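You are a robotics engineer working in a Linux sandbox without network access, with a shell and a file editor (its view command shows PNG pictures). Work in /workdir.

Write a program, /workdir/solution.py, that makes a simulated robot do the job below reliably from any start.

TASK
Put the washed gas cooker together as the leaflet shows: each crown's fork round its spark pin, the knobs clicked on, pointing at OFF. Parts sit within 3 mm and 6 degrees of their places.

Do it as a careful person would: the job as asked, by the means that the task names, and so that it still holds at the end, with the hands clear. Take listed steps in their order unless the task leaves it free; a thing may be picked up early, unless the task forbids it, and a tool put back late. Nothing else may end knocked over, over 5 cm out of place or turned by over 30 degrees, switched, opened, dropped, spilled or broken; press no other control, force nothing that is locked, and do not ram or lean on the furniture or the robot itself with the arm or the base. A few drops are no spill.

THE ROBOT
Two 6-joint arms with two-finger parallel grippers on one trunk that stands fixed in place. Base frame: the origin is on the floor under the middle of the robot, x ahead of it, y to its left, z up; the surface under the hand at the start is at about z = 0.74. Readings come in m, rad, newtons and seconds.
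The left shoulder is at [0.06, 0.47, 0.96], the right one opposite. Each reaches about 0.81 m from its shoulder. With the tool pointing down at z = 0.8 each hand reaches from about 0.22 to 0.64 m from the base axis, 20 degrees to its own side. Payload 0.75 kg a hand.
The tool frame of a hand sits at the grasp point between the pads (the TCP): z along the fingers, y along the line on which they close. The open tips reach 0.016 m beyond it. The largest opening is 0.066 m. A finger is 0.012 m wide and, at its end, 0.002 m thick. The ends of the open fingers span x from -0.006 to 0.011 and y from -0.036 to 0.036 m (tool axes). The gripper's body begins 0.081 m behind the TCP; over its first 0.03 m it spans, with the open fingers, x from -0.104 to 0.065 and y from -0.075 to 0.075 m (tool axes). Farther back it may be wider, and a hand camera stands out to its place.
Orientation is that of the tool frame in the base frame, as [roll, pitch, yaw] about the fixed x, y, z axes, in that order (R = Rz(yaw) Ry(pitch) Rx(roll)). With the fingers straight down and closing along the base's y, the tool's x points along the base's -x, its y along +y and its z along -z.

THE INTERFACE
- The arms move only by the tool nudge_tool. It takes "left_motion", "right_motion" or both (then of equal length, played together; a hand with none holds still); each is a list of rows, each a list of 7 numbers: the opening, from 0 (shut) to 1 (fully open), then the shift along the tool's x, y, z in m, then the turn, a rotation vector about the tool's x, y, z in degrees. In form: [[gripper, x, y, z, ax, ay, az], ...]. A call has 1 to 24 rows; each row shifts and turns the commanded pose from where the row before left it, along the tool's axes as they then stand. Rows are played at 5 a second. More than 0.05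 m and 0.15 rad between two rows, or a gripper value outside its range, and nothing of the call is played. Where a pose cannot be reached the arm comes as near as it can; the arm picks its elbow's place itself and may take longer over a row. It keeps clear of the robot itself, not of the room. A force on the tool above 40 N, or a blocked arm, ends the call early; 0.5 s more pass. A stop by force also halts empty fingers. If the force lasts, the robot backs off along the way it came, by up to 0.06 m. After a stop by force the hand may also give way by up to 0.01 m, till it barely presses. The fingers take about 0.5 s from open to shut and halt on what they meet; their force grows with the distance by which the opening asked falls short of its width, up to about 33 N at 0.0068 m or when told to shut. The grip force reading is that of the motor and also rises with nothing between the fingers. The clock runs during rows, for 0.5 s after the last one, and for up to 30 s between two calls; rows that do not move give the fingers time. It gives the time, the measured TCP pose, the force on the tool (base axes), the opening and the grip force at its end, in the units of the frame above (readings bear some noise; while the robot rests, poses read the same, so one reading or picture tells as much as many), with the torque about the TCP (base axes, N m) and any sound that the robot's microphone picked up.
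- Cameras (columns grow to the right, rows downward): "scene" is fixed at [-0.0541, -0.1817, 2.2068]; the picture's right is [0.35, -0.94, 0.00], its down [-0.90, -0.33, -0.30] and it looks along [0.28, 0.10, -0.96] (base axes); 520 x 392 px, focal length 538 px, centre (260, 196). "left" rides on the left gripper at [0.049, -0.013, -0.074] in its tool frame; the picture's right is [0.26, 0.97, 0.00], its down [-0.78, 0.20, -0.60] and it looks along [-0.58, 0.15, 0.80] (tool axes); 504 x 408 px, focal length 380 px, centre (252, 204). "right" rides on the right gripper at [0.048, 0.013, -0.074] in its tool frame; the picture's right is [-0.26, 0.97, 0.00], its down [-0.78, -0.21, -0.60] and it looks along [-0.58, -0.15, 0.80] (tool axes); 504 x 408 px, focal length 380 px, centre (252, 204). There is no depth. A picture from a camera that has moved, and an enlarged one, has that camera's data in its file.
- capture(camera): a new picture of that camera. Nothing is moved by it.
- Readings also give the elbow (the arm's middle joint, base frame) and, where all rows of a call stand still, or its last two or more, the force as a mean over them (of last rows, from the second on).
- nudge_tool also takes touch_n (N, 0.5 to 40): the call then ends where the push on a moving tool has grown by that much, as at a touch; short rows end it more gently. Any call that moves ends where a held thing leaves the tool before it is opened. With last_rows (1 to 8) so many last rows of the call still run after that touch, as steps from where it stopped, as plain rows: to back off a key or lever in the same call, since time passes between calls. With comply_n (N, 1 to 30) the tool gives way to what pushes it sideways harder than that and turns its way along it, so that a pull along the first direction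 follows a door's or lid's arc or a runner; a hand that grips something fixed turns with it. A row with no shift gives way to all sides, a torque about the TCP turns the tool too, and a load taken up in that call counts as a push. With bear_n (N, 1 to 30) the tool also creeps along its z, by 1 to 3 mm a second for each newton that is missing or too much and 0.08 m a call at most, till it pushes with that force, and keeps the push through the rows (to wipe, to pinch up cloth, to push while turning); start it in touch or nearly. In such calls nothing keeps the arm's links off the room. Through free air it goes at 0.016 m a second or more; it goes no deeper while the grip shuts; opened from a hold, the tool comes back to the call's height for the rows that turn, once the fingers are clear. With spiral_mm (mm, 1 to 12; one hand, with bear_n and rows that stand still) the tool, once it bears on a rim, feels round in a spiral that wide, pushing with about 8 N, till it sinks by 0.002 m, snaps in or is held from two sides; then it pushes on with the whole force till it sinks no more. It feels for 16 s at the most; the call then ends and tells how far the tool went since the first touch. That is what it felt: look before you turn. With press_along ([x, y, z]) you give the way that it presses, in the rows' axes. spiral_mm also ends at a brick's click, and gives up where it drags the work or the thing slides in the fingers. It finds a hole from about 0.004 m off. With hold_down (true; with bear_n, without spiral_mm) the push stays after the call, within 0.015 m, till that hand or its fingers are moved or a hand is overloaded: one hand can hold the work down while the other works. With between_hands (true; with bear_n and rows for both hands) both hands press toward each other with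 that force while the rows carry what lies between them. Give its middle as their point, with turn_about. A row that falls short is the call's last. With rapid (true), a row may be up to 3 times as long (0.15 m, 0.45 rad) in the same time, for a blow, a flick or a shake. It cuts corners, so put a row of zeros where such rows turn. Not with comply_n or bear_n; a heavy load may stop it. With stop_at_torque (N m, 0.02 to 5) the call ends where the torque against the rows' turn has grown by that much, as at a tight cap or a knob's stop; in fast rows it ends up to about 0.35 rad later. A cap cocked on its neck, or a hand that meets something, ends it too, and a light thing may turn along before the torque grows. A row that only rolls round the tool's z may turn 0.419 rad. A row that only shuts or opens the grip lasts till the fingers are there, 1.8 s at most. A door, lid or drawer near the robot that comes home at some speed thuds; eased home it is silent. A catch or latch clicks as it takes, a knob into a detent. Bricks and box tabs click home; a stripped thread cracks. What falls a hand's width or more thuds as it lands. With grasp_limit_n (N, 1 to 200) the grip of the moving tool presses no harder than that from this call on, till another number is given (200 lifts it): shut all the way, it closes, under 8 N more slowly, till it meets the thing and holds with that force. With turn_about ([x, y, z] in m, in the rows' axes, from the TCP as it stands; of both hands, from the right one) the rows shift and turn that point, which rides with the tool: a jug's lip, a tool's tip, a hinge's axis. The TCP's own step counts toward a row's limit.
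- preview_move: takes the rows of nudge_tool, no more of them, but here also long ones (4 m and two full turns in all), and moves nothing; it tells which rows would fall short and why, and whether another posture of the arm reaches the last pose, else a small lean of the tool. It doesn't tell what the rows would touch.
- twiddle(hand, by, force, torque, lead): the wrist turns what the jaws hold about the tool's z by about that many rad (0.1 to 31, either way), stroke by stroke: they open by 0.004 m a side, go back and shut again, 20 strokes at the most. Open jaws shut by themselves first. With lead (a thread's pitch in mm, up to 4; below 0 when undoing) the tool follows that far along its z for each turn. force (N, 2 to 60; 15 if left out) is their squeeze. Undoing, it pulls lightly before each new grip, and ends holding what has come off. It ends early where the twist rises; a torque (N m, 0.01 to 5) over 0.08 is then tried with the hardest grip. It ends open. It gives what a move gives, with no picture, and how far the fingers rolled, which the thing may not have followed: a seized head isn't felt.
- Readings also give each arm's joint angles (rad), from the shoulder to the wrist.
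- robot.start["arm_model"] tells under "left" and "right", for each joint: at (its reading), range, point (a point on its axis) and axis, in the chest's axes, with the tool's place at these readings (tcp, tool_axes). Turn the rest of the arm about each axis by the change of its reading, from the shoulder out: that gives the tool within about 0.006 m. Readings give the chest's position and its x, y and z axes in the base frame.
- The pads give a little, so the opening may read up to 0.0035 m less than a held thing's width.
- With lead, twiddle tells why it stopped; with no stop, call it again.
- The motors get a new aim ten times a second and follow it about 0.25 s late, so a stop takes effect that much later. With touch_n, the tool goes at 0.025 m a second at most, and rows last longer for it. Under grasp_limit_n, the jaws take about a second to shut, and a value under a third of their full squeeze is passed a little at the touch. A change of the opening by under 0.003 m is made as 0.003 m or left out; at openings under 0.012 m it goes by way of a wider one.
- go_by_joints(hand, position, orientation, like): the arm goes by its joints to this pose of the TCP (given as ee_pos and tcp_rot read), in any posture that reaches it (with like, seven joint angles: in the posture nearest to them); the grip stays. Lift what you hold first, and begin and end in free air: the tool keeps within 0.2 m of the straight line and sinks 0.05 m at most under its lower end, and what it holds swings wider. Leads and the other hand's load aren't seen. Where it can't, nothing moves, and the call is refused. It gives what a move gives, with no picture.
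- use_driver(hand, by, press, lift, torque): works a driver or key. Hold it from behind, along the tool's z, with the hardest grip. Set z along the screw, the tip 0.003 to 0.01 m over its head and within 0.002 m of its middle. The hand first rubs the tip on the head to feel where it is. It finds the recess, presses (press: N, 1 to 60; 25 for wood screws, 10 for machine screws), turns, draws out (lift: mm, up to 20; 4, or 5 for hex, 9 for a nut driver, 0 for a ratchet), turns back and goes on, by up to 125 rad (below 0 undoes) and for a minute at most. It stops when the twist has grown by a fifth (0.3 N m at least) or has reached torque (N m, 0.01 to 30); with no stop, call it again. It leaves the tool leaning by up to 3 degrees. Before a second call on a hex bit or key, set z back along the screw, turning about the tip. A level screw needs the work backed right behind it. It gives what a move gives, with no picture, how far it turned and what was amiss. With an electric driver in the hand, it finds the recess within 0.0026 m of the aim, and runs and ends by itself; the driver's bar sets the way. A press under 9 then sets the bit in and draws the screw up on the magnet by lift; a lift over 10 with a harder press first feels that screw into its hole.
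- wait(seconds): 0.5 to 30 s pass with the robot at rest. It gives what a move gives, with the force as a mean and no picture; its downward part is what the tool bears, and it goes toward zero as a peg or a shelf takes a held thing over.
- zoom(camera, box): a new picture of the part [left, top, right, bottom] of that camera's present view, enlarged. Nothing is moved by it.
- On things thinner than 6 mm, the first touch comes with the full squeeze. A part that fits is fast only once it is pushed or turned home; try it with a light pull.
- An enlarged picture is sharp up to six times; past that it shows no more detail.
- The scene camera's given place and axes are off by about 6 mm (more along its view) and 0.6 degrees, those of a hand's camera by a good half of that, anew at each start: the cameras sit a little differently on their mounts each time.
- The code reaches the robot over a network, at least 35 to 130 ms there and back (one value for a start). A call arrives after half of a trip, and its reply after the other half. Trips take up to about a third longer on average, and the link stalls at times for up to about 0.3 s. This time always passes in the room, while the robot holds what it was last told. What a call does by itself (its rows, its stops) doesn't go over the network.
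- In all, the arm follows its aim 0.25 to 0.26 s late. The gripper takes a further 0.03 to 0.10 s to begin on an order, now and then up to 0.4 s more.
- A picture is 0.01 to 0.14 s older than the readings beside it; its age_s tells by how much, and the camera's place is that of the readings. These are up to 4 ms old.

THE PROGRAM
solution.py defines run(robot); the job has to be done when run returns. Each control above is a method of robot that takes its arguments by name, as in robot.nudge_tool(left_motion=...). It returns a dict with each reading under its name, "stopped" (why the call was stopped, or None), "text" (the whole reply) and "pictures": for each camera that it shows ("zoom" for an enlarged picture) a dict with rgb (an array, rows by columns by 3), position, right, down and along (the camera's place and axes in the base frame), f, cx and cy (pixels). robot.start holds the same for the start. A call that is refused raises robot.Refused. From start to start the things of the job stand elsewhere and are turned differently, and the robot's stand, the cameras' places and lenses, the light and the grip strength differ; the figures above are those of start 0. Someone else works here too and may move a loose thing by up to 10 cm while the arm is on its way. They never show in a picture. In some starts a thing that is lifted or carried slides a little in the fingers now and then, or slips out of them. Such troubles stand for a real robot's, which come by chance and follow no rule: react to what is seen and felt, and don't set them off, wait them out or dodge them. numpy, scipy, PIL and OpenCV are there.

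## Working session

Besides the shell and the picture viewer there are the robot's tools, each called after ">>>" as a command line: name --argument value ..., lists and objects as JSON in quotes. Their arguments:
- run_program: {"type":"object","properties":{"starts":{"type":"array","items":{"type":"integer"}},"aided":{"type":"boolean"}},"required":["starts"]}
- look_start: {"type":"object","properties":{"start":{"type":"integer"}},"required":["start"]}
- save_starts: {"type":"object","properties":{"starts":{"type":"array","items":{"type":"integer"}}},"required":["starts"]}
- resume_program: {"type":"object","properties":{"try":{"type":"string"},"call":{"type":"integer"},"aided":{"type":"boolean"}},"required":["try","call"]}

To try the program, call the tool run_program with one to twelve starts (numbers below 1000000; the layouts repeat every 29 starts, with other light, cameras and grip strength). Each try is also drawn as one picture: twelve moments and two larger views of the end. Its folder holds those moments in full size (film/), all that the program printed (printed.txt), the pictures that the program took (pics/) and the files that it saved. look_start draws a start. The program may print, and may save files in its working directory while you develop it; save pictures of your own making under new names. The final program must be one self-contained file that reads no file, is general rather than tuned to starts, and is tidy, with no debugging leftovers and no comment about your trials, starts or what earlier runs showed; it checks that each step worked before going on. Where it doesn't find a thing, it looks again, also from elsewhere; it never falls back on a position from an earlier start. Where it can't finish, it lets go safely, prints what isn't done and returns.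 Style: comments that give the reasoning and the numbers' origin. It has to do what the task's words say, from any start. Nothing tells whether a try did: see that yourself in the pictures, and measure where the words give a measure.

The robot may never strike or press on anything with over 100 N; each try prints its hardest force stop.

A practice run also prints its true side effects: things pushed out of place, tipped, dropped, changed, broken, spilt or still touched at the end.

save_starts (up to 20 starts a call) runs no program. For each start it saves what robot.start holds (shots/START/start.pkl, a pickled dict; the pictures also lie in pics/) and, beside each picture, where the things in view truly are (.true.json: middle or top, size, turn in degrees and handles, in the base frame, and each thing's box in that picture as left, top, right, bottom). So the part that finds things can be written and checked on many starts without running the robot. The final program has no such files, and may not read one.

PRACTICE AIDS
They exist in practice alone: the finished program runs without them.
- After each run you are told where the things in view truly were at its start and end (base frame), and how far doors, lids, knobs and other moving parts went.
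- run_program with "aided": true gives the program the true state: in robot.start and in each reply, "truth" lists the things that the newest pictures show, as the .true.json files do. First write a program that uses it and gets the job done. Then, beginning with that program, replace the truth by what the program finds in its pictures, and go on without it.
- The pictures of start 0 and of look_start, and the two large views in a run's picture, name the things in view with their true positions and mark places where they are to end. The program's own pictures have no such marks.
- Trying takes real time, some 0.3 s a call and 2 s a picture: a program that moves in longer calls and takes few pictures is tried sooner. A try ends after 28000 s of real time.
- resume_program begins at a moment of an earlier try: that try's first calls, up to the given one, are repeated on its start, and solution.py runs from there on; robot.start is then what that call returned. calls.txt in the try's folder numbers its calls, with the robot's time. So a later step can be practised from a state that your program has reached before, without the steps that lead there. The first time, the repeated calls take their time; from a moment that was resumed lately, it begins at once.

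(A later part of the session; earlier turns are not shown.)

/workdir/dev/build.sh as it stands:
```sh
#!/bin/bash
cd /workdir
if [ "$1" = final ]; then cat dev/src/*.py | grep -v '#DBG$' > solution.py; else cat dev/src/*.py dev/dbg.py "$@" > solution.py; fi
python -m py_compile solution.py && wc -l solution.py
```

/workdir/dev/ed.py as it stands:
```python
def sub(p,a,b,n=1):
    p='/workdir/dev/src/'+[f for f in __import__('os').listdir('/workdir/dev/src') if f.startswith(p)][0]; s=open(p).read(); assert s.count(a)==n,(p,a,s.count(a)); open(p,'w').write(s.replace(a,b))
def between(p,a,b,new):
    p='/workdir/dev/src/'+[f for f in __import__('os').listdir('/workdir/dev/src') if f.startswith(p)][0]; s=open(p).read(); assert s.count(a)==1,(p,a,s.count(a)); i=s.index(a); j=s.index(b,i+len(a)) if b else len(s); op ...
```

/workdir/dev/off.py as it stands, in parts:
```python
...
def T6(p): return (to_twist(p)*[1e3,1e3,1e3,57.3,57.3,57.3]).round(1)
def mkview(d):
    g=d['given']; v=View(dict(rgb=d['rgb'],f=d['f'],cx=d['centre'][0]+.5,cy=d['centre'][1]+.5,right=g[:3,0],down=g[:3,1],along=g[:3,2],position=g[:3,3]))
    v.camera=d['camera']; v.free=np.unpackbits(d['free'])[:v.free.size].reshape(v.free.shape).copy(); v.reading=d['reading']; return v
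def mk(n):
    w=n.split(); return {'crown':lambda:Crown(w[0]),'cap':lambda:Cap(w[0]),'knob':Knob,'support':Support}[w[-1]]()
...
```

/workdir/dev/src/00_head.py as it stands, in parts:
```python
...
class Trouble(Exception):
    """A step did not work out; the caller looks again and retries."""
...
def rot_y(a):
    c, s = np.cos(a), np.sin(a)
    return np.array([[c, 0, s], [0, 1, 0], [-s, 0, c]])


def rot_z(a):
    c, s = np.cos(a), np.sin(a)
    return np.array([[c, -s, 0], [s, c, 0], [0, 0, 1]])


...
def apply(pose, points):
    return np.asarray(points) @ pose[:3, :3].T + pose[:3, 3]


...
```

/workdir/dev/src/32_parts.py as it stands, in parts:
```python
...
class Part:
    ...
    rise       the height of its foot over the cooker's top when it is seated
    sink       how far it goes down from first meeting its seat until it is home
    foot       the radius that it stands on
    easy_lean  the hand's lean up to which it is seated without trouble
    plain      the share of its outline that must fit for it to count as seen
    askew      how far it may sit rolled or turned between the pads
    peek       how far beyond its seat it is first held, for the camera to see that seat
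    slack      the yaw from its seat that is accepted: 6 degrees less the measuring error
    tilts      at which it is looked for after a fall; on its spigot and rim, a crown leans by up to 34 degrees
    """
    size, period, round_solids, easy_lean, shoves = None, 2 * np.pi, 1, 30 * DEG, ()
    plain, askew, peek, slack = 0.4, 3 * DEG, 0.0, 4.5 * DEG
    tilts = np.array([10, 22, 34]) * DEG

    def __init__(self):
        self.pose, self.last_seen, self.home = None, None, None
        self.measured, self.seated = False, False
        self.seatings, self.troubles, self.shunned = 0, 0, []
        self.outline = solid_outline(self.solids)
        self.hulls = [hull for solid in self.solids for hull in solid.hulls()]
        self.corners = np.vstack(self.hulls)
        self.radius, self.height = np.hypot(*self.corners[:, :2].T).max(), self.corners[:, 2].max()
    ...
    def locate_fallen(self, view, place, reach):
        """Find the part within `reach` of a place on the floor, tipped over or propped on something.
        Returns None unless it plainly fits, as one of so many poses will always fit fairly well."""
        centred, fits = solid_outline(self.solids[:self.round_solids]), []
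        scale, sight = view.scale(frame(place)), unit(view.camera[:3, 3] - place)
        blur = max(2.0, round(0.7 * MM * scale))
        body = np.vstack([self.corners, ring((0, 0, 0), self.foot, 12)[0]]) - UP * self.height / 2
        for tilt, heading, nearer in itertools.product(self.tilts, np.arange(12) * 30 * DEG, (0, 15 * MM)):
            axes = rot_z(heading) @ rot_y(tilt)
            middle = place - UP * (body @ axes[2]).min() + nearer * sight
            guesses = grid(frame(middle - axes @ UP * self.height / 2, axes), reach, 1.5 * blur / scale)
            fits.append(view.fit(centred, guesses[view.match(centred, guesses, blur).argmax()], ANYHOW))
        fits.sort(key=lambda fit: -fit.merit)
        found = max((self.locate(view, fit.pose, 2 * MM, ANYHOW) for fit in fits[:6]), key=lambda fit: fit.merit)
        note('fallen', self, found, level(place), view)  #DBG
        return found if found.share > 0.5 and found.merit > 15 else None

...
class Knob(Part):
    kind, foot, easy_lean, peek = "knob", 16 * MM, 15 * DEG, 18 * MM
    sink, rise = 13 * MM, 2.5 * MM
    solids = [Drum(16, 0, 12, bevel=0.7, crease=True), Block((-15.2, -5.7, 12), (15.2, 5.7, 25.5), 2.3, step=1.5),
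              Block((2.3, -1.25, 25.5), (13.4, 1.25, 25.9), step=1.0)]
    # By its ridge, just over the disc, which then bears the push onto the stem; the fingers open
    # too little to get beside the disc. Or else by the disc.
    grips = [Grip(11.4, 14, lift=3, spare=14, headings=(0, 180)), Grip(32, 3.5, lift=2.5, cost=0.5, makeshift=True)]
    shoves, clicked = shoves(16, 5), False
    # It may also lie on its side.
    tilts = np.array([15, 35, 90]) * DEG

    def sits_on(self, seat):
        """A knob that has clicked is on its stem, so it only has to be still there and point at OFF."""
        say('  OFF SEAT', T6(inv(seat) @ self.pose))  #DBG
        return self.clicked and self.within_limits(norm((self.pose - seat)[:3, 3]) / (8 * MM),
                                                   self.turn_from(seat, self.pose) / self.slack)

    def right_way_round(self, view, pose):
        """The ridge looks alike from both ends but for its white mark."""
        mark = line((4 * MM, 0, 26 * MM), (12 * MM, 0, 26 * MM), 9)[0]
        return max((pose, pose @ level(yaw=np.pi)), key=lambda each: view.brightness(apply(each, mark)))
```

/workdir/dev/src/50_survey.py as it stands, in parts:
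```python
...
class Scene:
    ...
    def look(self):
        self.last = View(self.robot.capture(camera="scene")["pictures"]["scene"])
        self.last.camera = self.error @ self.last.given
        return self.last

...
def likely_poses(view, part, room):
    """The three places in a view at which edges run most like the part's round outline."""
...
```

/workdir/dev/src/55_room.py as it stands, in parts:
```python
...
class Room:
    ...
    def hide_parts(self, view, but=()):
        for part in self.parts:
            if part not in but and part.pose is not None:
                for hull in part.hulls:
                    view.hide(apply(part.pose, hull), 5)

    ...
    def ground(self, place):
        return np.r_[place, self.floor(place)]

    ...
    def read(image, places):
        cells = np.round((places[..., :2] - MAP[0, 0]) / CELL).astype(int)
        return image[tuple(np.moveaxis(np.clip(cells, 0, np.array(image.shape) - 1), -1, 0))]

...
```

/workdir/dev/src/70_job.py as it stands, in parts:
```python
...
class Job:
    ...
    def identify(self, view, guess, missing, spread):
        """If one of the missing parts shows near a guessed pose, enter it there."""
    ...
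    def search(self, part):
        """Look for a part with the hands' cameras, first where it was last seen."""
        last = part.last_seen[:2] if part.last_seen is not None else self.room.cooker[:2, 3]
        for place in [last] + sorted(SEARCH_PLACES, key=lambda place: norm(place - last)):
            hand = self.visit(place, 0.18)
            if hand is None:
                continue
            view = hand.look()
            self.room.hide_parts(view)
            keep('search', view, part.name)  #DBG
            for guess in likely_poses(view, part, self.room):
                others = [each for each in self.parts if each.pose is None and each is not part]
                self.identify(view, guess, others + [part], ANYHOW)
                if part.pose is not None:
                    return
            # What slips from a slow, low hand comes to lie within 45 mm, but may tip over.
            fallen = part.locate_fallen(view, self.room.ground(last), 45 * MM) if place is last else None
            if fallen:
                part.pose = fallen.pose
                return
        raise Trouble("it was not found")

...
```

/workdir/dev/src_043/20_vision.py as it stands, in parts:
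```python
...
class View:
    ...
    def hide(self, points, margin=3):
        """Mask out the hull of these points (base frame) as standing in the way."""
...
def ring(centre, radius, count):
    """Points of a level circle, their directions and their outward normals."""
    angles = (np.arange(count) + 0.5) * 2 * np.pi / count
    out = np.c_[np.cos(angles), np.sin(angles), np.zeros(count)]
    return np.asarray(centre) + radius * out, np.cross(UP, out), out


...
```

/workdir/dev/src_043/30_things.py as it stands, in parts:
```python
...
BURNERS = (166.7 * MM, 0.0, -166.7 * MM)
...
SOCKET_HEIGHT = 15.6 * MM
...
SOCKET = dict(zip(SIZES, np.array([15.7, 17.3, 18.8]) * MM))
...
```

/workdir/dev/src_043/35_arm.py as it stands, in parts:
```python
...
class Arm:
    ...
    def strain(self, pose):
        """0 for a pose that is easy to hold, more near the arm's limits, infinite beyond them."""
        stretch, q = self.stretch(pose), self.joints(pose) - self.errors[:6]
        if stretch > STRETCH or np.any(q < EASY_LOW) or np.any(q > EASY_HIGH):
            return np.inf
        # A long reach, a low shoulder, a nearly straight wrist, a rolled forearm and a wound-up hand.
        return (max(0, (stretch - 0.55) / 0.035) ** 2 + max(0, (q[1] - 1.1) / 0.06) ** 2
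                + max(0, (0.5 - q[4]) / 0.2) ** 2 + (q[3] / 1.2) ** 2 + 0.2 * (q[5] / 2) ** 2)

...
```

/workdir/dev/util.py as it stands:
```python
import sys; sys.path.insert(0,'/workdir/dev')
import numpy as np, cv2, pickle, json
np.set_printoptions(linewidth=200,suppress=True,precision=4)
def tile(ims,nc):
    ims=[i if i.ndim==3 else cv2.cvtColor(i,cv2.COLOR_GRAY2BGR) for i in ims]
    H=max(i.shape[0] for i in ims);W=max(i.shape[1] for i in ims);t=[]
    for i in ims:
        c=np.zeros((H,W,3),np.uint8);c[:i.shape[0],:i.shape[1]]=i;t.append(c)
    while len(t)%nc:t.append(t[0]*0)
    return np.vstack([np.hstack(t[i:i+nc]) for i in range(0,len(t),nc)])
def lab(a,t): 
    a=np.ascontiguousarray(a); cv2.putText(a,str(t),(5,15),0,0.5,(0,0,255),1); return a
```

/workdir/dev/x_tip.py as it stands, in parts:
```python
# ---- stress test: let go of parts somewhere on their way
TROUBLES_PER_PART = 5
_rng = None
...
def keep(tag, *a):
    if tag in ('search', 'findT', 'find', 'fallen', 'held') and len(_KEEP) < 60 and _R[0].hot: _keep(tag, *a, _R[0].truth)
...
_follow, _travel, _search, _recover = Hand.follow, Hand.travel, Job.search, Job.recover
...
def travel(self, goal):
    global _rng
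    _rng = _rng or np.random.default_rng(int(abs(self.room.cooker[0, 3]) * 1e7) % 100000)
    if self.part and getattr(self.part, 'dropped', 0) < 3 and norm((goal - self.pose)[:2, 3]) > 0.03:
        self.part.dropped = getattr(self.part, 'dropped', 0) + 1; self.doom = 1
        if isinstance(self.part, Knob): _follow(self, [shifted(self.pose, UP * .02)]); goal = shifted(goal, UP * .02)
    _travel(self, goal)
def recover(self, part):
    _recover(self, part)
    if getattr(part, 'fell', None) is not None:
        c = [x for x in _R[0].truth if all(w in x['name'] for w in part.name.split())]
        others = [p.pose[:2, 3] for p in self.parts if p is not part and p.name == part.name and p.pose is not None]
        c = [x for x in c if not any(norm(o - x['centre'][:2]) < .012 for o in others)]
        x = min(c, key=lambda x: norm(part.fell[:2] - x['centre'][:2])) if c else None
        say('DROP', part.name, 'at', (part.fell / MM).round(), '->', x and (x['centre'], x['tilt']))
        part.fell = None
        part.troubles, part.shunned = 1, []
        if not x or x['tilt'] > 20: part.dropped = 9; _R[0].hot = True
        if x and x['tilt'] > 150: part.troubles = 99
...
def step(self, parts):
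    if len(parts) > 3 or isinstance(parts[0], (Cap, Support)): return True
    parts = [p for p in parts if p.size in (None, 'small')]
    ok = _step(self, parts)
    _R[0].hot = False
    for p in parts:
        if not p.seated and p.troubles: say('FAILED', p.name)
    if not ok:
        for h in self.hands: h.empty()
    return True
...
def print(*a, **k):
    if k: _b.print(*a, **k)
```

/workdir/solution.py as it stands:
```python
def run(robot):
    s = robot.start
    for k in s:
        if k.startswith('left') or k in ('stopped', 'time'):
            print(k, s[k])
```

```bash
cd /workdir/dev; cat src/30_things.py | sed -n 1,40p; python - <<'EOF'
from ed import *
sub('32','''    # It may also lie on its side.
    tilts = np.array([15, 35, 90]) * DEG
''','')
sub('32','''    tilts      at which it is looked for after a fall; on its spigot and rim, a crown leans by up to 34 degrees
''','')
sub('32','''    tilts = np.array([10, 22, 34]) * DEG
''','')
sub('32','''        for tilt, heading, nearer in itertools.product(self.tilts, np.arange(12) * 30 * DEG, (0, 15 * MM)):
            axes = rot_z(heading) @ rot_y(tilt)''','''        # Resting on its spigot and its rim, the small crown leans by 34 degrees.
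        for tilt, heading, nearer in itertools.product((10, 22, 34), range(0, 360, 30), (0, 15 * MM)):
            axes = rot_z(heading * DEG) @ rot_y(tilt * DEG)''')
sub('35','''        # A long reach, a low shoulder, a nearly straight wrist, a rolled forearm and a wound-up hand.
        return (max(0, (stretch - 0.55) / 0.035) ** 2 + max(0, (q[1] - 1.1) / 0.06) ** 2
                + max(0, (0.5 - q[4]) / 0.2) ** 2 + (q[3] / 1.2) ** 2 + 0.2 * (q[5] / 2) ** 2)''','''        # In the last centimetre of its reach, friction alone reads nearly as the 40 N that stop the arm.
        reach = max(0, (stretch - 0.55) / 0.035) ** 2 + max(0, (stretch - 0.588) / 0.006) ** 2
        # A low shoulder, a nearly straight wrist, a rolled forearm and a wound-up hand.
        return (reach + max(0, (q[1] - 1.1) / 0.06) ** 2 + max(0, (0.5 - q[4]) / 0.2) ** 2
                + (q[3] / 1.2) ** 2 + 0.2 * (q[5] / 2) ** 2)''')
between('70','''            self.room.hide_parts(view)
            keep('search\'''','''        raise Trouble("it was not found")''','''            self.room.hide_parts(view)
            # The bare sockets would pass for crowns.
            for y in BURNERS:
                view.hide(apply(self.room.cooker, ring((0, y, SOCKET_HEIGHT), SOCKET["large"], 12)[0]))
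            keep('search', view, part.name)  #DBG
            # What slips from a slow, low hand comes to lie within 45 mm, but may tip over.
            fallen = place is last and part.locate_fallen(view, self.room.ground(last), 45 * MM)
            if fallen:
                part.pose = fallen.pose
                return
            for guess in likely_poses(view, part, self.room):
                others = [each for each in self.parts if each.pose is None and each is not part]
                self.identify(view, guess, others + [part], ANYHOW)
                if part.pose is not None:
                    return
''')
EOF
cat > t88.py <<'EOF'
from off import *
def load(run): return pickle.load(open(sorted(glob.glob(f'/workdir/runs/{run}'))[-1]+'/keep.pkl','rb'))
import re
for run in ('044_start10','044_start11','043_start10','043_start15'):
    K=load(run); log=open(f'/workdir/runs/{run}/log.txt',errors='ignore').read()
    m=re.findall(r'DROP small crown at \[(.*?)\] -> \(\[(.*?)\], 33',log)[0]; last=np.array(m[0].split(),float)*MM
    for i,(tag,a) in enumerate(K):
        if tag=='search' and a[1]=='small crown':
            v=mkview(a[0]); p=mk(a[1]); t=time.time()
            f=p.locate_fallen(v,np.r_[last[:2],.795],45*MM)
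            print(run,i,m[1],f and (T6(f.pose),round(f.share,2)),round(time.time()-t,1))
EOF
python t88.py
```

```text
# ---------------------------------------------------------------- the things

# From the robot's description. The other sizes are measured from pictures taken from several sides.
FULL_OPENING = 66 * MM
# A finger: its inner face narrows to a 10 mm edge, 16.5 mm beyond the TCP.
TIP = np.array([2.9, 0, 16.5]) * MM
FINGER = np.array([[7.8, 0, 16.5], [-2.0, 0, 16.5], [-18.6, 4.5, -30],
                   [7.8, 2.1, 16.5], [17.2, 22.2, -30]]) * MM
FINGER_BLADE = np.vstack([FINGER, np.array([[-18.6, 22.2, -30], [17.2, 4.5, -30]]) * MM])
# A box round the root of a finger, which hides much when the fingers are near each other.
FINGER_ROOT = np.array([[x, y, z] for x in (-24, 21) for y in (3, 27) for z in (-27, -60)]) * MM
FINGER_SKIN = np.array([FINGER_BLADE[tip] + (FINGER_BLADE[root] - FINGER_BLADE[tip]) * back / 46.5
                        for tip, root in ((0, 6), (1, 2), (3, 4), (1, 5)) for back in (0, 3, 7, 12, 19, 27, 36, 46.5)])
# Its heel bulges out toward the camera.
FINGER_HEEL = np.array([(x, y, z) for x, z in ((26, -36), (30, -44), (24, -53), (-22, -40), (-24, -50))
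                        for y in (5, 25)]) * MM
# The fingers' rails, the box that sticks out opposite the camera, and the camera in its own frame.
HAND_BODY = np.array([(x, y, z) for xs, ys in (((-22, 22), range(-75, 76, 25)), ((-104, -80, -55), (-24, 0, 24)))
                      for x in xs for y in ys for z in (-81, -111)]) * MM
CAMERA_BOX = np.array(list(itertools.product((-9, 9), (-9, 9), (0, -12)))) * MM

# The cooker's frame lies on its top under the middle burner; x points from the
# knobs to the burners, which is also the way to OFF and to the spark pins.
COOKER_HEIGHT = 58 * MM
COOKER_FRONT, COOKER_BACK, COOKER_SIDE, COOKER_BEVEL = -130.7 * MM, 85 * MM, 250.5 * MM, 4 * MM
COOKER_BOX = np.array([(x, y, z) for x in (COOKER_FRONT, COOKER_BACK) for y in (-COOKER_SIDE, COOKER_SIDE)
                       for z in (-COOKER_HEIGHT, 0)])
BURNERS = (166.7 * MM, 0.0, -166.7 * MM)
DISH_FOOT, DISH_TOP, DISH_HEIGHT = 54.15 * MM, 50.5 * MM, 5.75 * MM
SOCKET_HEIGHT = 15.6 * MM
STEM_X, STEM_RADIUS, STEM_HEIGHT = -105.1 * MM, 2.9 * MM, 13 * MM
SIZES = ("small", "medium", "large")
SOCKET = dict(zip(SIZES, np.array([15.7, 17.3, 18.8]) * MM))
BORE = dict(zip(SIZES, np.array([8.7, 10.25, 11.8]) * MM))
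PIN_X = dict(zip(SIZES, np.array([27.2, 31.3, 35.4]) * MM))
PIN_HEIGHT = 29 * MM
RING_BORE = 54.8 * MM
# The gas inlet sticks out at the back: x, y, radius and top of a cylinder round it.
INLET = (95 * MM, 190 * MM, 15 * MM, -15 * MM)

044_start10 0 0.375, 0.004, 0.814 (array([373.7,  -9.2, 803.4, -31.4,  17.2,  74.5]), np.float64(0.71)) 6.7
044_start10 3 0.375, 0.004, 0.814 (array([374.4,  -8.4, 801.6, -31.3,  17.1,  75.4]), np.float64(0.68)) 6.4
044_start10 6 0.375, 0.004, 0.814 (array([373.8,  -9.1, 803. , -31.2,  18.9,  80.7]), np.float64(0.69)) 6.3
044_start10 9 0.375, 0.004, 0.814 (array([373.9,  -9.1, 802.9, -31.5,  17.2,  75. ]), np.float64(0.68)) 6.3
044_start11 0 0.353, -0.042, 0.809 (array([352.8, -47.5, 798.2, -34.7,  -6.5,  68.2]), np.float64(0.62)) 6.0
044_start11 3 0.353, -0.042, 0.809 (array([352.6, -47.6, 798.8, -34.7,  -6.5,  68.2]), np.float64(0.63)) 6.2
043_start10 0 0.351, -0.087, 0.81 (array([348.1, -99.4, 799.5,  15.6,  36.3, 111.1]), np.float64(0.68)) 6.1
043_start10 1 0.351, -0.087, 0.81 None 5.4
043_start10 2 0.351, -0.087, 0.81 None 4.8
043_start15 2 0.308, -0.084, 0.809 (array([293.6, -92.9, 796.9,   7.3,  38.4, 105.5]), np.float64(0.77)) 6.0
```

```bash
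cd /workdir/dev; python - <<'EOF'
s=open('x_tip.py').read()
s=s.replace("TROUBLES_PER_PART = 5","TROUBLES_PER_PART = 5; MOVES_PER_STEP = 70")
s=s.replace("getattr(self.part, 'dropped', 0) < 3 and","getattr(self.part, 'dropped', 0) < (4 if self.part.name == 'small crown' else 1) and")
s=s.replace("""    if len(parts) > 3 or isinstance(parts[0], (Cap, Support)): return True
    parts = [p for p in parts if p.size in (None, 'small')]
""","""    if len(parts) > 3 or isinstance(parts[0], Knob): return True
    parts = [p for p in parts if not isinstance(p, Cap) or self.parts[SIZES.index(p.size)].seated]
""")
s=s.replace("if not x or x['tilt'] > 20: part.dropped = 9","if x and x['tilt'] > 11: part.dropped = 9")
s=s.replace("    _recover(self, part)\n","    _recover(self, part)\n    if getattr(part, 'fell', None) is not None: self.scene.look()\n")
open('x_tip.py','w').write(s)
EOF
./build.sh dev/x_tip.py
```

```text
2191 solution.py
```

>>> run_program --starts '[10,2,11,12,20,23]' --aided true

```text
start 10: the program ran to its end; ended at 1537 s after 1064 calls; force stops 0; side effects: none; picture: runs/047_start10/film.png
truly, at the start (base frame, m): table-top gas cooker middle [0.381, -0.032, 0.781], turned -88.0 degrees; large flame crown middle [0.591, -0.16, 0.75], turned -63.0 degrees; large flame cap middle [0.638, -0.055, 0.746], turned -178.0 degrees; round pot support middle [0.442, 0.32, 0.763], turned -97.0 degrees; small flame crown middle [0.588, 0.182, 0.75], turned 111.0 degrees; small flame cap middle [0.627, -0.256, 0.746], turned -159.0 degrees; round pot support middle [0.636, 0.296, 0.763], turned -101.0 degrees; medium flame crown middle [0.597, 0.062, 0.75], turned 139.0 degrees; medium flame cap middle [0.562, -0.035, 0.746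], turned -81.0 degrees; round pot support middle [0.308, -0.42, 0.763], turned 45.0 degrees; gas knob middle [0.453, -0.361, 0.753], turned 28.0 degrees; gas knob middle [0.447, -0.438, 0.753], turned 7.0 degrees; gas knob middle [0.558, -0.342, 0.753], turned 131.0 degrees
truly, at the end (base frame, m): table-top gas cooker middle [0.381, -0.032, 0.781], turned -88.0 degrees; large flame crown middle [0.393, 0.134, 0.815], turned -88.0 degrees; large flame cap middle [0.387, 0.135, 0.826], turned 159.0 degrees; round pot support middle [0.388, 0.133, 0.821], turned -88.0 degrees; small flame crown middle [0.399, -0.032, 0.815], turned -88.0 degrees; small flame cap middle [0.393, -0.033, 0.826], turned -133.0 degrees; round pot support middle [0.508, 0.022, 0.799], turned -96.0 degrees; medium flame crown middle [0.405, -0.196, 0.815], turned -87.0 degrees; medium flame cap middle [0.4, -0.196, 0.826], turned -69.0 degrees; round pot support middle [0.4, -0.198, 0.821], turned -179.0 degrees; gas knob middle [0.453, -0.361, 0.753], turned 28.0 degrees; gas knob middle [0.447, -0.438, 0.753], turned 7.0 degrees; gas knob middle [0.558, -0.342, 0.753], turned 131.0 degrees

start 2: the program ran to its end; ended at 1729 s after 1300 calls; force stops 0; side effects: none; picture: runs/047_start2/film.png
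truly, at the start (base frame, m): table-top gas cooker middle [0.356, 0.016, 0.781], turned -90.0 degrees; large flame crown middle [0.624, -0.119, 0.75], turned -124.0 degrees; large flame cap middle [0.578, -0.228, 0.746], turned -82.0 degrees; round pot support middle [0.342, 0.37, 0.763], turned -24.0 degrees; small flame crown middle [0.629, 0.24, 0.75], turned -15.0 degrees; small flame cap middle [0.529, -0.067, 0.746], turned 49.0 degrees; round pot support middle [0.616, 0.381, 0.763], turned -50.0 degrees; medium flame crown middle [0.556, 0.153, 0.75], turned -57.0 degrees; medium flame cap middle [0.532, 0.042, 0.746], turned -67.0 degrees; round pot support middle [0.328, -0.436, 0.763], turned -130.0 degrees; gas knob middle [0.385, -0.289, 0.753], turned 61.0 degrees; gas knob middle [0.525, -0.473, 0.753], turned -61.0 degrees; gas knob middle [0.589, -0.314, 0.753], turned 78.0 degrees
truly, at the end (base frame, m):

start 11: the program ran to its end; ended at 1093 s after 844 calls; force stops 0; side effects: none; picture: runs/047_start11/film.png
truly, at the start (base frame, m): table-top gas cooker middle [0.378, -0.104, 0.781], turned -84.0 degrees; large flame crown middle [0.629, -0.249, 0.75], turned -97.0 degrees; large flame cap middle [0.623, -0.36, 0.746], turned -104.0 degrees; round pot support middle [0.32, 0.269, 0.763], turned -112.0 degrees; small flame crown middle [0.597, 0.099, 0.75], turned 115.0 degrees; small flame cap middle [0.567, -0.11, 0.746], turned 83.0 degrees; round pot support middle [0.583, 0.313, 0.763], turned -153.0 degrees; medium flame crown middle [0.623, 0.013, 0.75], turned 58.0 degrees; medium flame cap middle [0.64, -0.084, 0.746], turned 4.0 degrees; round pot support middle [0.349, -0.463, 0.763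], turned 92.0 degrees; gas knob middle [0.484, -0.416, 0.753], turned -19.0 degrees; gas knob middle [0.549, -0.574, 0.753], turned -177.0 degrees; gas knob middle [0.543, -0.405, 0.753], turned -40.0 degrees
truly, at the end (base frame, m): table-top gas cooker middle [0.378, -0.104, 0.781], turned -84.0 degrees; large flame crown middle [0.378, 0.062, 0.815], turned -84.0 degrees; large flame cap middle [0.373, 0.062, 0.826], turned -52.0 degrees; round pot support middle [0.39, -0.104, 0.821], turned 6.0 degrees; small flame crown middle [0.395, -0.103, 0.815], turned -85.0 degrees; small flame cap middle [0.39, -0.105, 0.826], turned 94.0 degrees; round pot support middle [0.372, 0.06, 0.821], turned -174.0 degrees; medium flame crown middle [0.517, 0.065, 0.75], turned 52.0 degrees; medium flame cap middle [0.64, -0.084, 0.746], turned 4.0 degrees; round pot support middle [0.412, -0.266, 0.823], turned -173.0 degrees; gas knob middle [0.484, -0.416, 0.753], turned -19.0 degrees; gas knob middle [0.549, -0.574, 0.753], turned -177.0 degrees; gas knob middle [0.543, -0.405, 0.753], turned -40.0 degrees

start 12: the program ran to its end; ended at 1313 s after 910 calls; force stops 0; side effects: none; picture: runs/047_start12/film.png
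truly, at the start (base frame, m): table-top gas cooker middle [0.313, -0.061, 0.781], turned -90.0 degrees; large flame crown middle [0.587, -0.143, 0.75], turned -20.0 degrees; large flame cap middle [0.531, -0.283, 0.746], turned 105.0 degrees; round pot support middle [0.289, 0.336, 0.763], turned 177.0 degrees; small flame crown middle [0.491, 0.112, 0.75], turned -125.0 degrees; small flame cap middle [0.499, -0.179, 0.746], turned 57.0 degrees; round pot support middle [0.536, 0.343, 0.763], turned 69.0 degrees; medium flame crown middle [0.493, -0.058, 0.75], turned -130.0 degrees; medium flame cap middle [0.591, 0.152, 0.746], turned -83.0 degrees; round pot support middle [0.257, -0.423, 0.763], turned -92.0 degrees; gas knob middle [0.501, -0.41, 0.753], turned 73.0 degrees; gas knob middle [0.418, -0.455, 0.753], turned 133.0 degrees; gas knob middle [0.457, -0.349, 0.753], turned -78.0 degrees; leaflet middle [0.757, 0.003, 0.873], turned -90.0 degrees
truly, at the end (base frame, m): table-top gas cooker middle [0.313, -0.061, 0.781], turned -90.0 degrees; large flame crown middle [0.332, 0.104, 0.815], turned -91.0 degrees; large flame cap middle [0.326, 0.105, 0.826], turned 164.0 degrees; round pot support middle [0.327, 0.104, 0.821], turned 180.0 degrees; small flame crown middle [0.329, -0.061, 0.815], turned -88.0 degrees; small flame cap middle [0.324, -0.061, 0.826], turned 83.0 degrees; round pot support middle [0.325, -0.061, 0.821], turned -1.0 degrees; medium flame crown middle [0.328, -0.226, 0.815], turned -90.0 degrees; medium flame cap middle [0.322, -0.226, 0.826], turned -168.0 degrees; round pot support middle [0.349, -0.337, 0.802], turned -110.0 degrees; gas knob middle [0.501, -0.41, 0.753], turned 73.0 degrees; gas knob middle [0.418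, -0.455, 0.753], turned 133.0 degrees; gas knob middle [0.457, -0.349, 0.753], turned -78.0 degrees

start 20: the program ran to its end; ended at 1022 s after 709 calls; force stops 0; side effects: none; picture: runs/047_start20/film.png
truly, at the start (base frame, m): table-top gas cooker middle [0.361, -0.028, 0.781], turned -90.0 degrees; large flame crown middle [0.627, -0.211, 0.75], turned -113.0 degrees; large flame cap middle [0.528, -0.404, 0.746], turned 170.0 degrees; round pot support middle [0.28, 0.326, 0.763], turned 110.0 degrees; small flame crown middle [0.692, 0.184, 0.75], turned 32.0 degrees; small flame cap middle [0.642, -0.055, 0.746], turned -25.0 degrees; round pot support middle [0.455, 0.367, 0.763], turned 175.0 degrees; medium flame crown middle [0.569, 0.071, 0.75], turned -65.0 degrees; medium flame cap middle [0.548, -0.05, 0.746], turned -62.0 degrees; round pot support middle [0.303, -0.407, 0.763], turned 89.0 degrees; gas knob middle [0.522, -0.241, 0.753], turned 34.0 degrees; gas knob middle [0.453, -0.356, 0.753], turned -65.0 degrees; gas knob middle [0.576, -0.311, 0.753], turned -42.0 degrees
truly, at the end (base frame, m): table-top gas cooker middle [0.361, -0.028, 0.781], turned -90.0 degrees; large flame crown middle [0.496, -0.085, 0.75], turned 164.0 degrees; large flame cap middle [0.528, -0.404, 0.746], turned 170.0 degrees; round pot support middle [0.374, -0.027, 0.821], turned 91.0 degrees; small flame crown middle [0.384, -0.052, 0.815], turned -103.0 degrees; small flame cap middle [0.642, -0.055, 0.746], turned -25.0 degrees; round pot support middle [0.374, 0.137, 0.821], turned -180.0 degrees; medium flame crown middle [0.576, 0.076, 0.75], turned -56.0 degrees; medium flame cap middle [0.548, -0.05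, 0.746], turned -62.0 degrees; round pot support middle [0.373, -0.194, 0.821], turned 90.0 degrees; gas knob middle [0.522, -0.241, 0.753], turned 34.0 degrees; gas knob middle [0.453, -0.356, 0.753], turned -65.0 degrees; gas knob middle [0.576, -0.311, 0.753], turned -42.0 degrees

start 23: the program ran to its end; ended at 1429 s after 1050 calls; force stops 0; side effects: none; picture: runs/047_start23/film.png
truly, at the start (base frame, m): table-top gas cooker middle [0.356, 0.1, 0.781], turned -91.0 degrees; large flame crown middle [0.605, -0.052, 0.75], turned 129.0 degrees; large flame cap middle [0.641, -0.173, 0.746], turned 108.0 degrees; round pot support middle [0.324, 0.443, 0.763], turned -1.0 degrees; small flame crown middle [0.592, 0.29, 0.75], turned -93.0 degrees; small flame cap middle [0.546, -0.18, 0.746], turned -52.0 degrees; round pot support middle [0.652, 0.405, 0.763], turned -100.0 degrees; medium flame crown middle [0.627, 0.083, 0.75], turned 166.0 degrees; medium flame cap middle [0.547, 0.125, 0.746], turned -165.0 degrees; round pot support middle [0.329, -0.346, 0.763], turned 83.0 degrees; gas knob middle [0.458, -0.252, 0.753], turned -145.0 degrees; gas knob middle [0.518, -0.342, 0.753], turned 53.0 degrees; gas knob middle [0.611, -0.316, 0.753], turned 38.0 degrees
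truly, at the end (base frame, m): table-top gas cooker middle [0.356, 0.1, 0.781], turned -91.0 degrees; large flame crown middle [0.502, -0.004, 0.75], turned 24.0 degrees; large flame cap middle [0.641, -0.173, 0.746], turned 108.0 degrees; round pot support middle [0.37, 0.264, 0.821], turned -1.0 degrees; small flame crown middle [0.394, 0.122, 0.814], turned -78.0 degrees; small flame cap middle [0.546, -0.18, 0.746], turned -52.0 degrees; round pot support middle [0.368, 0.098, 0.826], turned 178.0 degrees; medium flame cap middle [0.365, -0.065, 0.826], turned 168.0 degrees; round pot support middle [0.364, -0.066, 0.821], turned 88.0 degrees; gas knob middle [0.458, -0.252, 0.753], turned -145.0 degrees; gas knob middle [0.518, -0.342, 0.753], turned 53.0 degrees; gas knob middle [0.611, -0.316, 0.753], turned 38.0 degrees
```

```bash
cd /workdir/runs; for s in 10 2 11 12 20 23; do echo "== $s"; grep -a "^DROP\|^FAILED\|^TROUBLE\|fallen\|STOP" 047_start$s/log.txt | grep -v dropped | cut -c1-120; done
```

```text
== 10
DROP small crown at [319.  15. 829.] -> ([0.335, 0.022, 0.808], 0)
  [18/c106] fallen small crown share 0.63 hits 270 [ 21.    2.   -2.8  -0.9   0.2 148.4]
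DROP small crown at [375. -18. 846.] -> ([0.373, -0.004, 0.815], 3)
  [21/c134] fallen small crown share 0.59 hits 205 [-3.9  6.1  2.3 -1.8 -2.  65.3]
  [23/c136] fallen small crown share 0.58 hits 232 [-1.7 -1.9  6.1 -1.7 -0.9 66.5]
DROP small crown at [383. -24. 846.] -> ([0.379, -0.002, 0.815], 33)
  [26/c160] fallen small crown share 0.63 hits 218 [ -6.3  10.2   6.3 -26.9 -20.2 -34.5]
DROP medium crown at [545.  -4. 798.] -> ([0.553, -0.003, 0.752], 7)
  [51/c276] fallen medium crown share 0.65 hits 270 [  -2.2   -0.6    2.2   -1.3   -9.2 -135.1]
  [55/c317] fallen medium crown share 0.45 hits 178 [   0.2   -2.2    0.4    1.6   -0.3 -127.1]
DROP large crown at [ 439. -113.  828.] -> ([0.469, -0.113, 0.808], 0)
  [66/c402] fallen large crown share 0.58 hits 233 [25.1 -6.4 -1.7  0.9  0.  32.1]
  [68/c404] fallen large crown share 0.46 hits 167 [-1.3 -0.9  0.4  0.1 -0.2 31.5]
  [71/c435] fallen large crown share 0.44 hits 150 [ 1.7  0.7  1.5  0.1 -1.1 10. ]
  [73/c439] fallen large crown share 0.50 hits 180 [-0.7  3.9  0.2  1.6 -1.8 10.3]
DROP small cap at [ 621. -251.  769.] -> ([0.636, -0.259, 0.746], 0)
DROP medium cap at [560. -51. 768.] -> ([0.55, -0.048, 0.746], 0)
DROP large cap at [636. -58. 766.] -> ([0.639, -0.056, 0.746], 0)
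DROP pot support at [411. 304. 790.] -> ([0.428, 0.308, 0.763], 0)
DROP pot support at [470.  -1. 861.] -> ([0.508, 0.022, 0.799], 47)
  [142/c869] fallen pot support share 0.25 hits 67 [-20.   37.4  26.2  13.3  35.7  87.2]
TROUBLE pot support it was not found
  [143/c884] fallen pot support share 0.22 hits 57 [-18.6  38.4  25.2  12.6  36.2  80.9]
TROUBLE pot support it was not found
DROP pot support at [ 389. -290.  856.] -> ([0.385, -0.319, 0.797], 41)
  [146/c967] fallen pot support share 0.71 hits 276 [ -6.3 -18.   39.7  40.7   8.7 -19.2]
  [155/c1001] fallen pot support share 0.24 hits 64 [-20.4  37.1  26.1  13.5  35.3  87.5]
TROUBLE pot support it was not found
  [156/c1016] fallen pot support share 0.22 hits 60 [-22.8  35.4  32.5  13.5  36.4  79.7]
TROUBLE pot support it was not found
FAILED pot support
== 2
DROP small crown at [382.  56. 847.] -> ([0.402, 0.076, 0.808], 0)
  [15/c149] fallen small crown share 0.63 hits 255 [ 9.1 16.1 -3.  -0.9 -0.8 17.8]
  [17/c151] fallen small crown share 0.54 hits 214 [-1.9  1.4  0.6  0.4 -0.7 16.9]
DROP small crown at [371.  29. 846.] -> ([0.391, 0.046, 0.815], 2)
  [19/c177] fallen small crown share 0.66 hits 245 [ 9.4 14.   4.4 -2.4  0.5  9.8]
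DROP small crown at [368.  20. 842.] -> ([0.393, 0.049, 0.814], 41)
  [23/c204] fallen small crown share 0.60 hits 257 [ 11.3  20.9   8.6 -42.8  -5.5 -59.8]
DROP medium crown at [445. 109. 825.] -> ([0.498, 0.117, 0.75], 0)
  [39/c325] fallen medium crown share 0.55 hits 190 [  0.9  -0.7   0.4  -0.9  -1.1 -30.2]
DROP large crown at [525.  -9. 791.] -> ([0.546, -0.024, 0.75], 0)
  [57/c464] fallen large crown share 0.50 hits 158 [  0.5   4.8   1.1   0.   -0.7 -37.7]
DROP small cap at [522. -68. 783.] -> ([0.531, -0.059, 0.746], 0)
DROP medium cap at [522.  35. 790.] -> ([0.532, 0.034, 0.746], 0)
DROP large cap at [ 574. -230.  768.] -> ([0.578, -0.229, 0.746], 0)
  [118/c851] fallen pot support share 0.22 hits 77 [   5.7   -5.7  -15.6    4.7   -6.5 -171.1]
DROP pot support at [573. 329. 784.] -> ([0.6, 0.346, 0.763], 0)
  [122/c953] fallen pot support share 0.77 hits 298 [19.5 17.   3.3  0.2 -0.4 35.7]
DROP pot support at [ 403. -197.  859.] -> ([0.449, -0.217, 0.798], 44)
  [133/c1041] fallen pot support share 0.23 hits 39 [-52.2  16.2  16.2  18.7   2.8 -33.5]
TROUBLE pot support it was not found
  [134/c1053] fallen pot support share 0.28 hits 70 [-48.   15.4  26.4  10.9  29.6 -29.5]
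TROUBLE pot support it was not found
DROP pot support at [369. 247. 879.] -> None
  [137/c1141] fallen pot support share 0.16 hits 44 [-18.8 -40.2  39.6  12.5  36.5  60.7]
TROUBLE pot support it was not found
  [138/c1153] fallen pot support share 0.14 hits 38 [  0.4 -25.4  41.9  20.2  32.7  -1.3]
TROUBLE pot support it was not found
  [139/c1191] fallen pot support share 0.28 hits 79 [-33.7  53.6 -14.8   5.9  -1.  -27.3]
TROUBLE pot support it was not found
  [140/c1203] fallen pot support share 0.29 hits 73 [-48.1  15.3  27.   11.2  30.  -29.5]
TROUBLE pot support it was not found
  [141/c1241] fallen pot support share 0.15 hits 40 [-16.6 -16.8  46.3  21.1  27.7 -47.2]
TROUBLE pot support it was not found
  [142/c1253] fallen pot support share 0.14 hits 40 [ -6.6 -32.9  31.2  31.2   9.3 -33.1]
TROUBLE pot support it was not found
FAILED pot support
FAILED pot support
== 11
DROP small crown at [307. -35. 820.] -> ([0.322, -0.026, 0.808], 0)
  [16/c107] fallen small crown share 0.54 hits 230 [ 21.8  13.6  -9.1  -2.6  -5.1 155.8]
  [18/c109] fallen small crown share 0.55 hits 218 [ -4.5  -6.4   0.3   0.7   0.9 159.3]
DROP small crown at [370. -73. 840.] -> ([0.367, -0.062, 0.814], 0)
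  [21/c132] fallen small crown share 0.58 hits 234 [-3.  12.3 -1.7  1.7 -4.4 73.9]
DROP small crown at [381. -84. 853.] -> ([0.381, -0.072, 0.815], 3)
  [24/c157] fallen small crown share 0.61 hits 205 [-1.6 13.4 -1.9 -2.1 -3.4 49.7]
  [26/c159] fallen small crown share 0.58 hits 233 [-3.9 -4.9  6.1 -2.7  0.4 52.6]
DROP small crown at [382. -78. 851.] -> ([0.382, -0.071, 0.815], 3)
  [28/c182] fallen small crown share 0.61 hits 208 [-3.6  7.2  1.7 -2.  -1.6 53. ]
  [30/c184] fallen small crown share 0.58 hits 231 [-2.1 -3.4  6.5 -2.8  0.9 54.4]
DROP medium crown at [517. -20. 822.] -> ([0.517, 0.065, 0.75], 180)
DROP large crown at [ 616. -226.  771.] -> ([0.63, -0.248, 0.75], 0)
FAILED medium crown
DROP small cap at [ 554. -102.  773.] -> ([0.558, -0.116, 0.746], 0)
DROP large cap at [ 628. -345.  776.] -> ([0.625, -0.362, 0.746], 0)
DROP pot support at [ 376. -446.  816.] -> ([0.375, -0.457, 0.763], 0)
DROP pot support at [384. -39. 870.] -> ([0.385, -0.022, 0.84], 14)
  [94/c708] fallen pot support share 0.68 hits 230 [ -0.8  15.6  21.   -2.2  19.2 163.4]
DROP pot support at [386. 199. 850.] -> ([0.391, 0.209, 0.763], 0)
== 12
DROP small crown at [271.  -3. 829.] -> ([0.301, -0.002, 0.808], 0)
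  [16/c105] fallen small crown share 0.63 hits 261 [ 27.8   3.3  -4.2   1.5  -0.6 -12.4]
DROP small crown at [323. -42. 851.] -> ([0.318, -0.025, 0.814], 0)
  [19/c130] fallen small crown share 0.64 hits 251 [-7.3 19.4  2.6  1.5 -0.9 -5.9]
DROP small crown at [326. -46. 851.] -> ([0.317, -0.028, 0.814], 0)
  [22/c154] fallen small crown share 0.67 hits 256 [-11.7  20.2   4.3   0.8  -0.8  -5. ]
DROP small crown at [317. -32. 851.] -> ([0.316, -0.028, 0.814], 0)
  [25/c180] fallen small crown share 0.65 hits 244 [-4.6  4.9  5.4  0.4 -0.5 -5. ]
DROP medium crown at [456. -82. 827.] -> ([0.462, -0.088, 0.75], 0)
DROP large crown at [ 580. -135.  775.] -> ([0.595, -0.129, 0.75], 0)
DROP small cap at [ 496. -159.  778.] -> ([0.49, -0.185, 0.746], 0)
TROUBLE medium cap it is not where it was
DROP medium cap at [584. 101. 772.] -> ([0.58, 0.103, 0.746], 0)
  [77/c469] fallen medium cap share 0.97 hits 78 [ -1.3   1.4  -2.3  -1.   -0.1 120. ]
DROP large cap at [ 574. -214.  783.] -> ([0.563, -0.229, 0.746], 0)
DROP pot support at [ 343. -278.  861.] -> ([0.349, -0.337, 0.802], 57)
  [108/c670] fallen pot support share 0.22 hits 68 [-14.5  53.7  -3.7   5.6  -2.4 -39.8]
TROUBLE pot support it was not found
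  [109/c682] fallen pot support share 0.20 hits 58 [ -10.9   53.    18.2   26.5  -17.1 -108.2]
TROUBLE pot support it was not found
DROP pot support at [311.  67. 860.] -> ([0.303, 0.072, 0.838], 18)
  [112/c749] fallen pot support share 0.73 hits 246 [ -2.2  13.3  19.9  18.4  -3.  -53.5]
DROP pot support at [354. -53. 861.] -> ([0.487, -0.054, 0.763], 0)
  [132/c852] fallen pot support share 0.18 hits 49 [-12.4  55.6  16.5  24.   10.3 -74.8]
TROUBLE pot support it was not found
  [133/c864] fallen pot support share 0.21 hits 65 [-14.3  53.7  -3.4   5.6  -2.2 -41.1]
TROUBLE pot support it was not found
FAILED pot support
== 20
DROP small crown at [ 331. -128.  820.] -> ([0.349, -0.12, 0.808], 0)
  [15/c135] fallen small crown share 0.66 hits 267 [23.8  7.8 -6.4  0.8 -2.7 68.3]
DROP small crown at [374. -54. 842.] -> ([0.367, -0.067, 0.814], 0)
  [18/c160] fallen small crown share 0.73 hits 283 [ -7.6 -14.4   5.6   0.    0.4  41.3]
DROP small crown at [375. -40. 848.] -> ([0.381, -0.075, 0.814], 54)
  [21/c185] fallen small crown share 0.40 hits 161 [  0.6 -26.4  12.3  39.9  14.9 -14.6]
  [24/c190] fallen small crown share 0.44 hits 176 [-2.8  9.4 19.5 -3.2 -8.2 26.1]
TROUBLE small crown it is not where it was
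  [25/c199] fallen small crown share 0.40 hits 175 [  4.5 -28.3   8.6  12.8 -62.7 157.6]
  [28/c206] fallen small crown share 0.46 hits 149 [-0.1 11.6 24.8 -8.7 -3.6 24.9]
TROUBLE small crown it is not where it was
DROP medium crown at [514.   7. 815.] -> ([0.576, 0.076, 0.75], 180)
DROP large crown at [ 511. -144.  826.] -> ([0.496, -0.085, 0.75], 180)
  [33/c363] fallen small crown share 0.37 hits 154 [ 10.1 -40.1  10.5 -49.5  20.4 151.1]
  [36/c368] fallen small crown share 0.34 hits 138 [   0.5   12.1   10.9   -8.8    2.5 -150.5]
TROUBLE small crown it is not where it was
  [37/c377] fallen small crown share 0.37 hits 152 [ 12.6 -43.1  11.7 -58.2  22.8 140.2]
TROUBLE small crown it was not found
FAILED small crown
FAILED medium crown
FAILED large crown
  [40/c387] fallen pot support share 0.15 hits 44 [-25.2 -25.8  29.9  35.1   6.6  22.9]
DROP pot support at [296. 318. 797.] -> ([0.288, 0.322, 0.763], 0)
  [45/c454] fallen pot support share 0.78 hits 263 [-4.6  8.9  0.7  0.1  0.  20.2]
DROP pot support at [ 329. -395.  785.] -> ([0.306, -0.405, 0.763], 0)
TROUBLE pot support the fingers did not close on it
DROP pot support at [420. 412. 781.] -> ([0.424, 0.411, 0.763], 0)
  [81/c661] fallen pot support share 0.70 hits 292 [ 7.3  0.7  2.1 -0.1  0.1 -0.8]
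== 23
DROP small crown at [380. 132. 845.] -> ([0.407, 0.17, 0.808], 0)
  [16/c100] fallen small crown share 0.58 hits 234 [22.7 33.5 -5.2  0.4 -3.  10.1]
  [18/c102] fallen small crown share 0.52 hits 202 [-4.   0.7  0.3  0.6 -1.2  8.5]
DROP small crown at [375. 111. 848.] -> ([0.394, 0.132, 0.814], 0)
  [20/c127] fallen small crown share 0.61 hits 234 [13.2 15.9  1.  -0.9 -2.4  4.4]
  [23/c131] fallen small crown share 0.56 hits 218 [-0.3  1.2  6.2  1.5 -0.8  3.4]
DROP small crown at [374. 110. 845.] -> ([0.397, 0.139, 0.814], 54)
  [25/c154] fallen small crown share 0.34 hits 134 [ 12.4  22.6  13.7 -50.3  -9.2 -75.6]
TROUBLE small crown it was not found
  [26/c166] fallen small crown share 0.36 hits 150 [ 13.3  22.6  12.2 -48.2  -8.9 -74.1]
  [29/c168] fallen small crown share 0.41 hits 174 [  -3.7    1.    15.8    5.    -2.7 -104.7]
  [31/c170] fallen small crown share 0.43 hits 172 [  -3.1    7.4   13.8    2.9   -3.9 -102. ]
TROUBLE small crown the fingers did not close on it
   STOP 226 stopped in row 12 (left hand): the held thing left the tool; the commanded pose is now the measured one 398.
DROP medium crown at [582.  28. 770.] -> ([0.592, 0.038, 0.75], 0)
  [39/c310] fallen medium crown share 0.52 hits 208 [   2.7   -3.2    0.2    2.1   -1.4 -147. ]
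DROP large crown at [454.  -8. 824.] -> ([0.502, -0.004, 0.75], 180)
  [50/c400] fallen small crown share 0.39 hits 76 [31.7 -4.4 24.3 21.6 41.1 50.7]
TROUBLE small crown no grasp reaches it
  [52/c412] fallen small crown share 0.39 hits 74 [ 41.5 -20.7  14.8 -31.   37.5 -76.4]
  [55/c422] fallen small crown share 0.19 hits 53 [-5.3 -3.7  5.6 21.7 23.  24.3]
TROUBLE small crown it is not where it was
FAILED small crown
FAILED large crown
DROP medium cap at [540. 116. 776.] -> ([0.54, 0.13, 0.746], 0)
DROP pot support at [ 333. -334.  785.] -> ([0.337, -0.341, 0.763], 0)
DROP pot support at [329. 441. 779.] -> ([0.33, 0.437, 0.763], 0)
DROP pot support at [634. 299. 769.] -> ([0.629, 0.331, 0.763], 0)
  [132/c896] fallen pot support share 0.82 hits 147 [-4.1  1.4  7.   2.5 -1.8 -2. ]
   STOP 992 stopped in row 4 (left hand): the held thing left the tool; the commanded pose is now the measured one 1332.
TROUBLE pot support the left arm stopped: stopped in row 4 (left hand): the held thing left the tool; the commanded pose
  [163/c1001] fallen pot support share 0.72 hits 242 [ 2.   1.6  7.   3.8  0.6 -2.2]
```

```bash
cd /workdir/dev; python - <<'EOF'
import cv2,numpy as np
L=[(10,142),(10,146),(2,133),(2,137),(12,108),(12,112),(20,21),(20,24),(23,25),(23,29),(23,31),(2,139)]
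ims=[cv2.resize(cv2.imread(f'/workdir/runs/047_start{s}/o{n:03d}.jpg'),None,fx=.75,fy=.75,interpolation=cv2.INTER_AREA) for s,n in L]
cv2.imwrite('a.png',np.vstack([np.hstack(ims[i:i+4]) for i in range(0,12,4)]))
EOF
cat > t89.py <<'EOF'
from off import *
S={}
for s in (10,2,12,20,23,11):
    K=pickle.load(open(f'/workdir/runs/047_start{s}/keep.pkl','rb'))
    print(s,len(K),[(a[0],a[1][:7]) for t,a in K if t=='fallen'])
    for t,a in K:
        if t=='fallen': S[s,a[0]]=a
pickle.dump(S,open('fallen47.pkl','wb'))
EOF
python t89.py
```

```text
10 60 [(26, 'small c'), (51, 'medium '), (55, 'medium '), (66, 'large c'), (68, 'large c'), (71, 'large c'), (73, 'large c'), (142, 'pot sup'), (143, 'pot sup'), (146, 'pot sup'), (155, 'pot sup'), (156, 'pot sup')]
2 60 [(23, 'small c'), (39, 'medium '), (57, 'large c'), (133, 'pot sup'), (134, 'pot sup'), (137, 'pot sup'), (138, 'pot sup'), (139, 'pot sup'), (140, 'pot sup'), (141, 'pot sup')]
12 30 [(108, 'pot sup'), (109, 'pot sup'), (112, 'pot sup'), (132, 'pot sup'), (133, 'pot sup')]
20 21 [(21, 'small c'), (24, 'small c'), (25, 'small c'), (28, 'small c'), (33, 'small c'), (36, 'small c'), (37, 'small c')]
23 31 [(25, 'small c'), (26, 'small c'), (29, 'small c'), (31, 'small c'), (39, 'medium '), (50, 'small c'), (52, 'small c'), (55, 'small c')]
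11 18 [(94, 'pot sup')]
```

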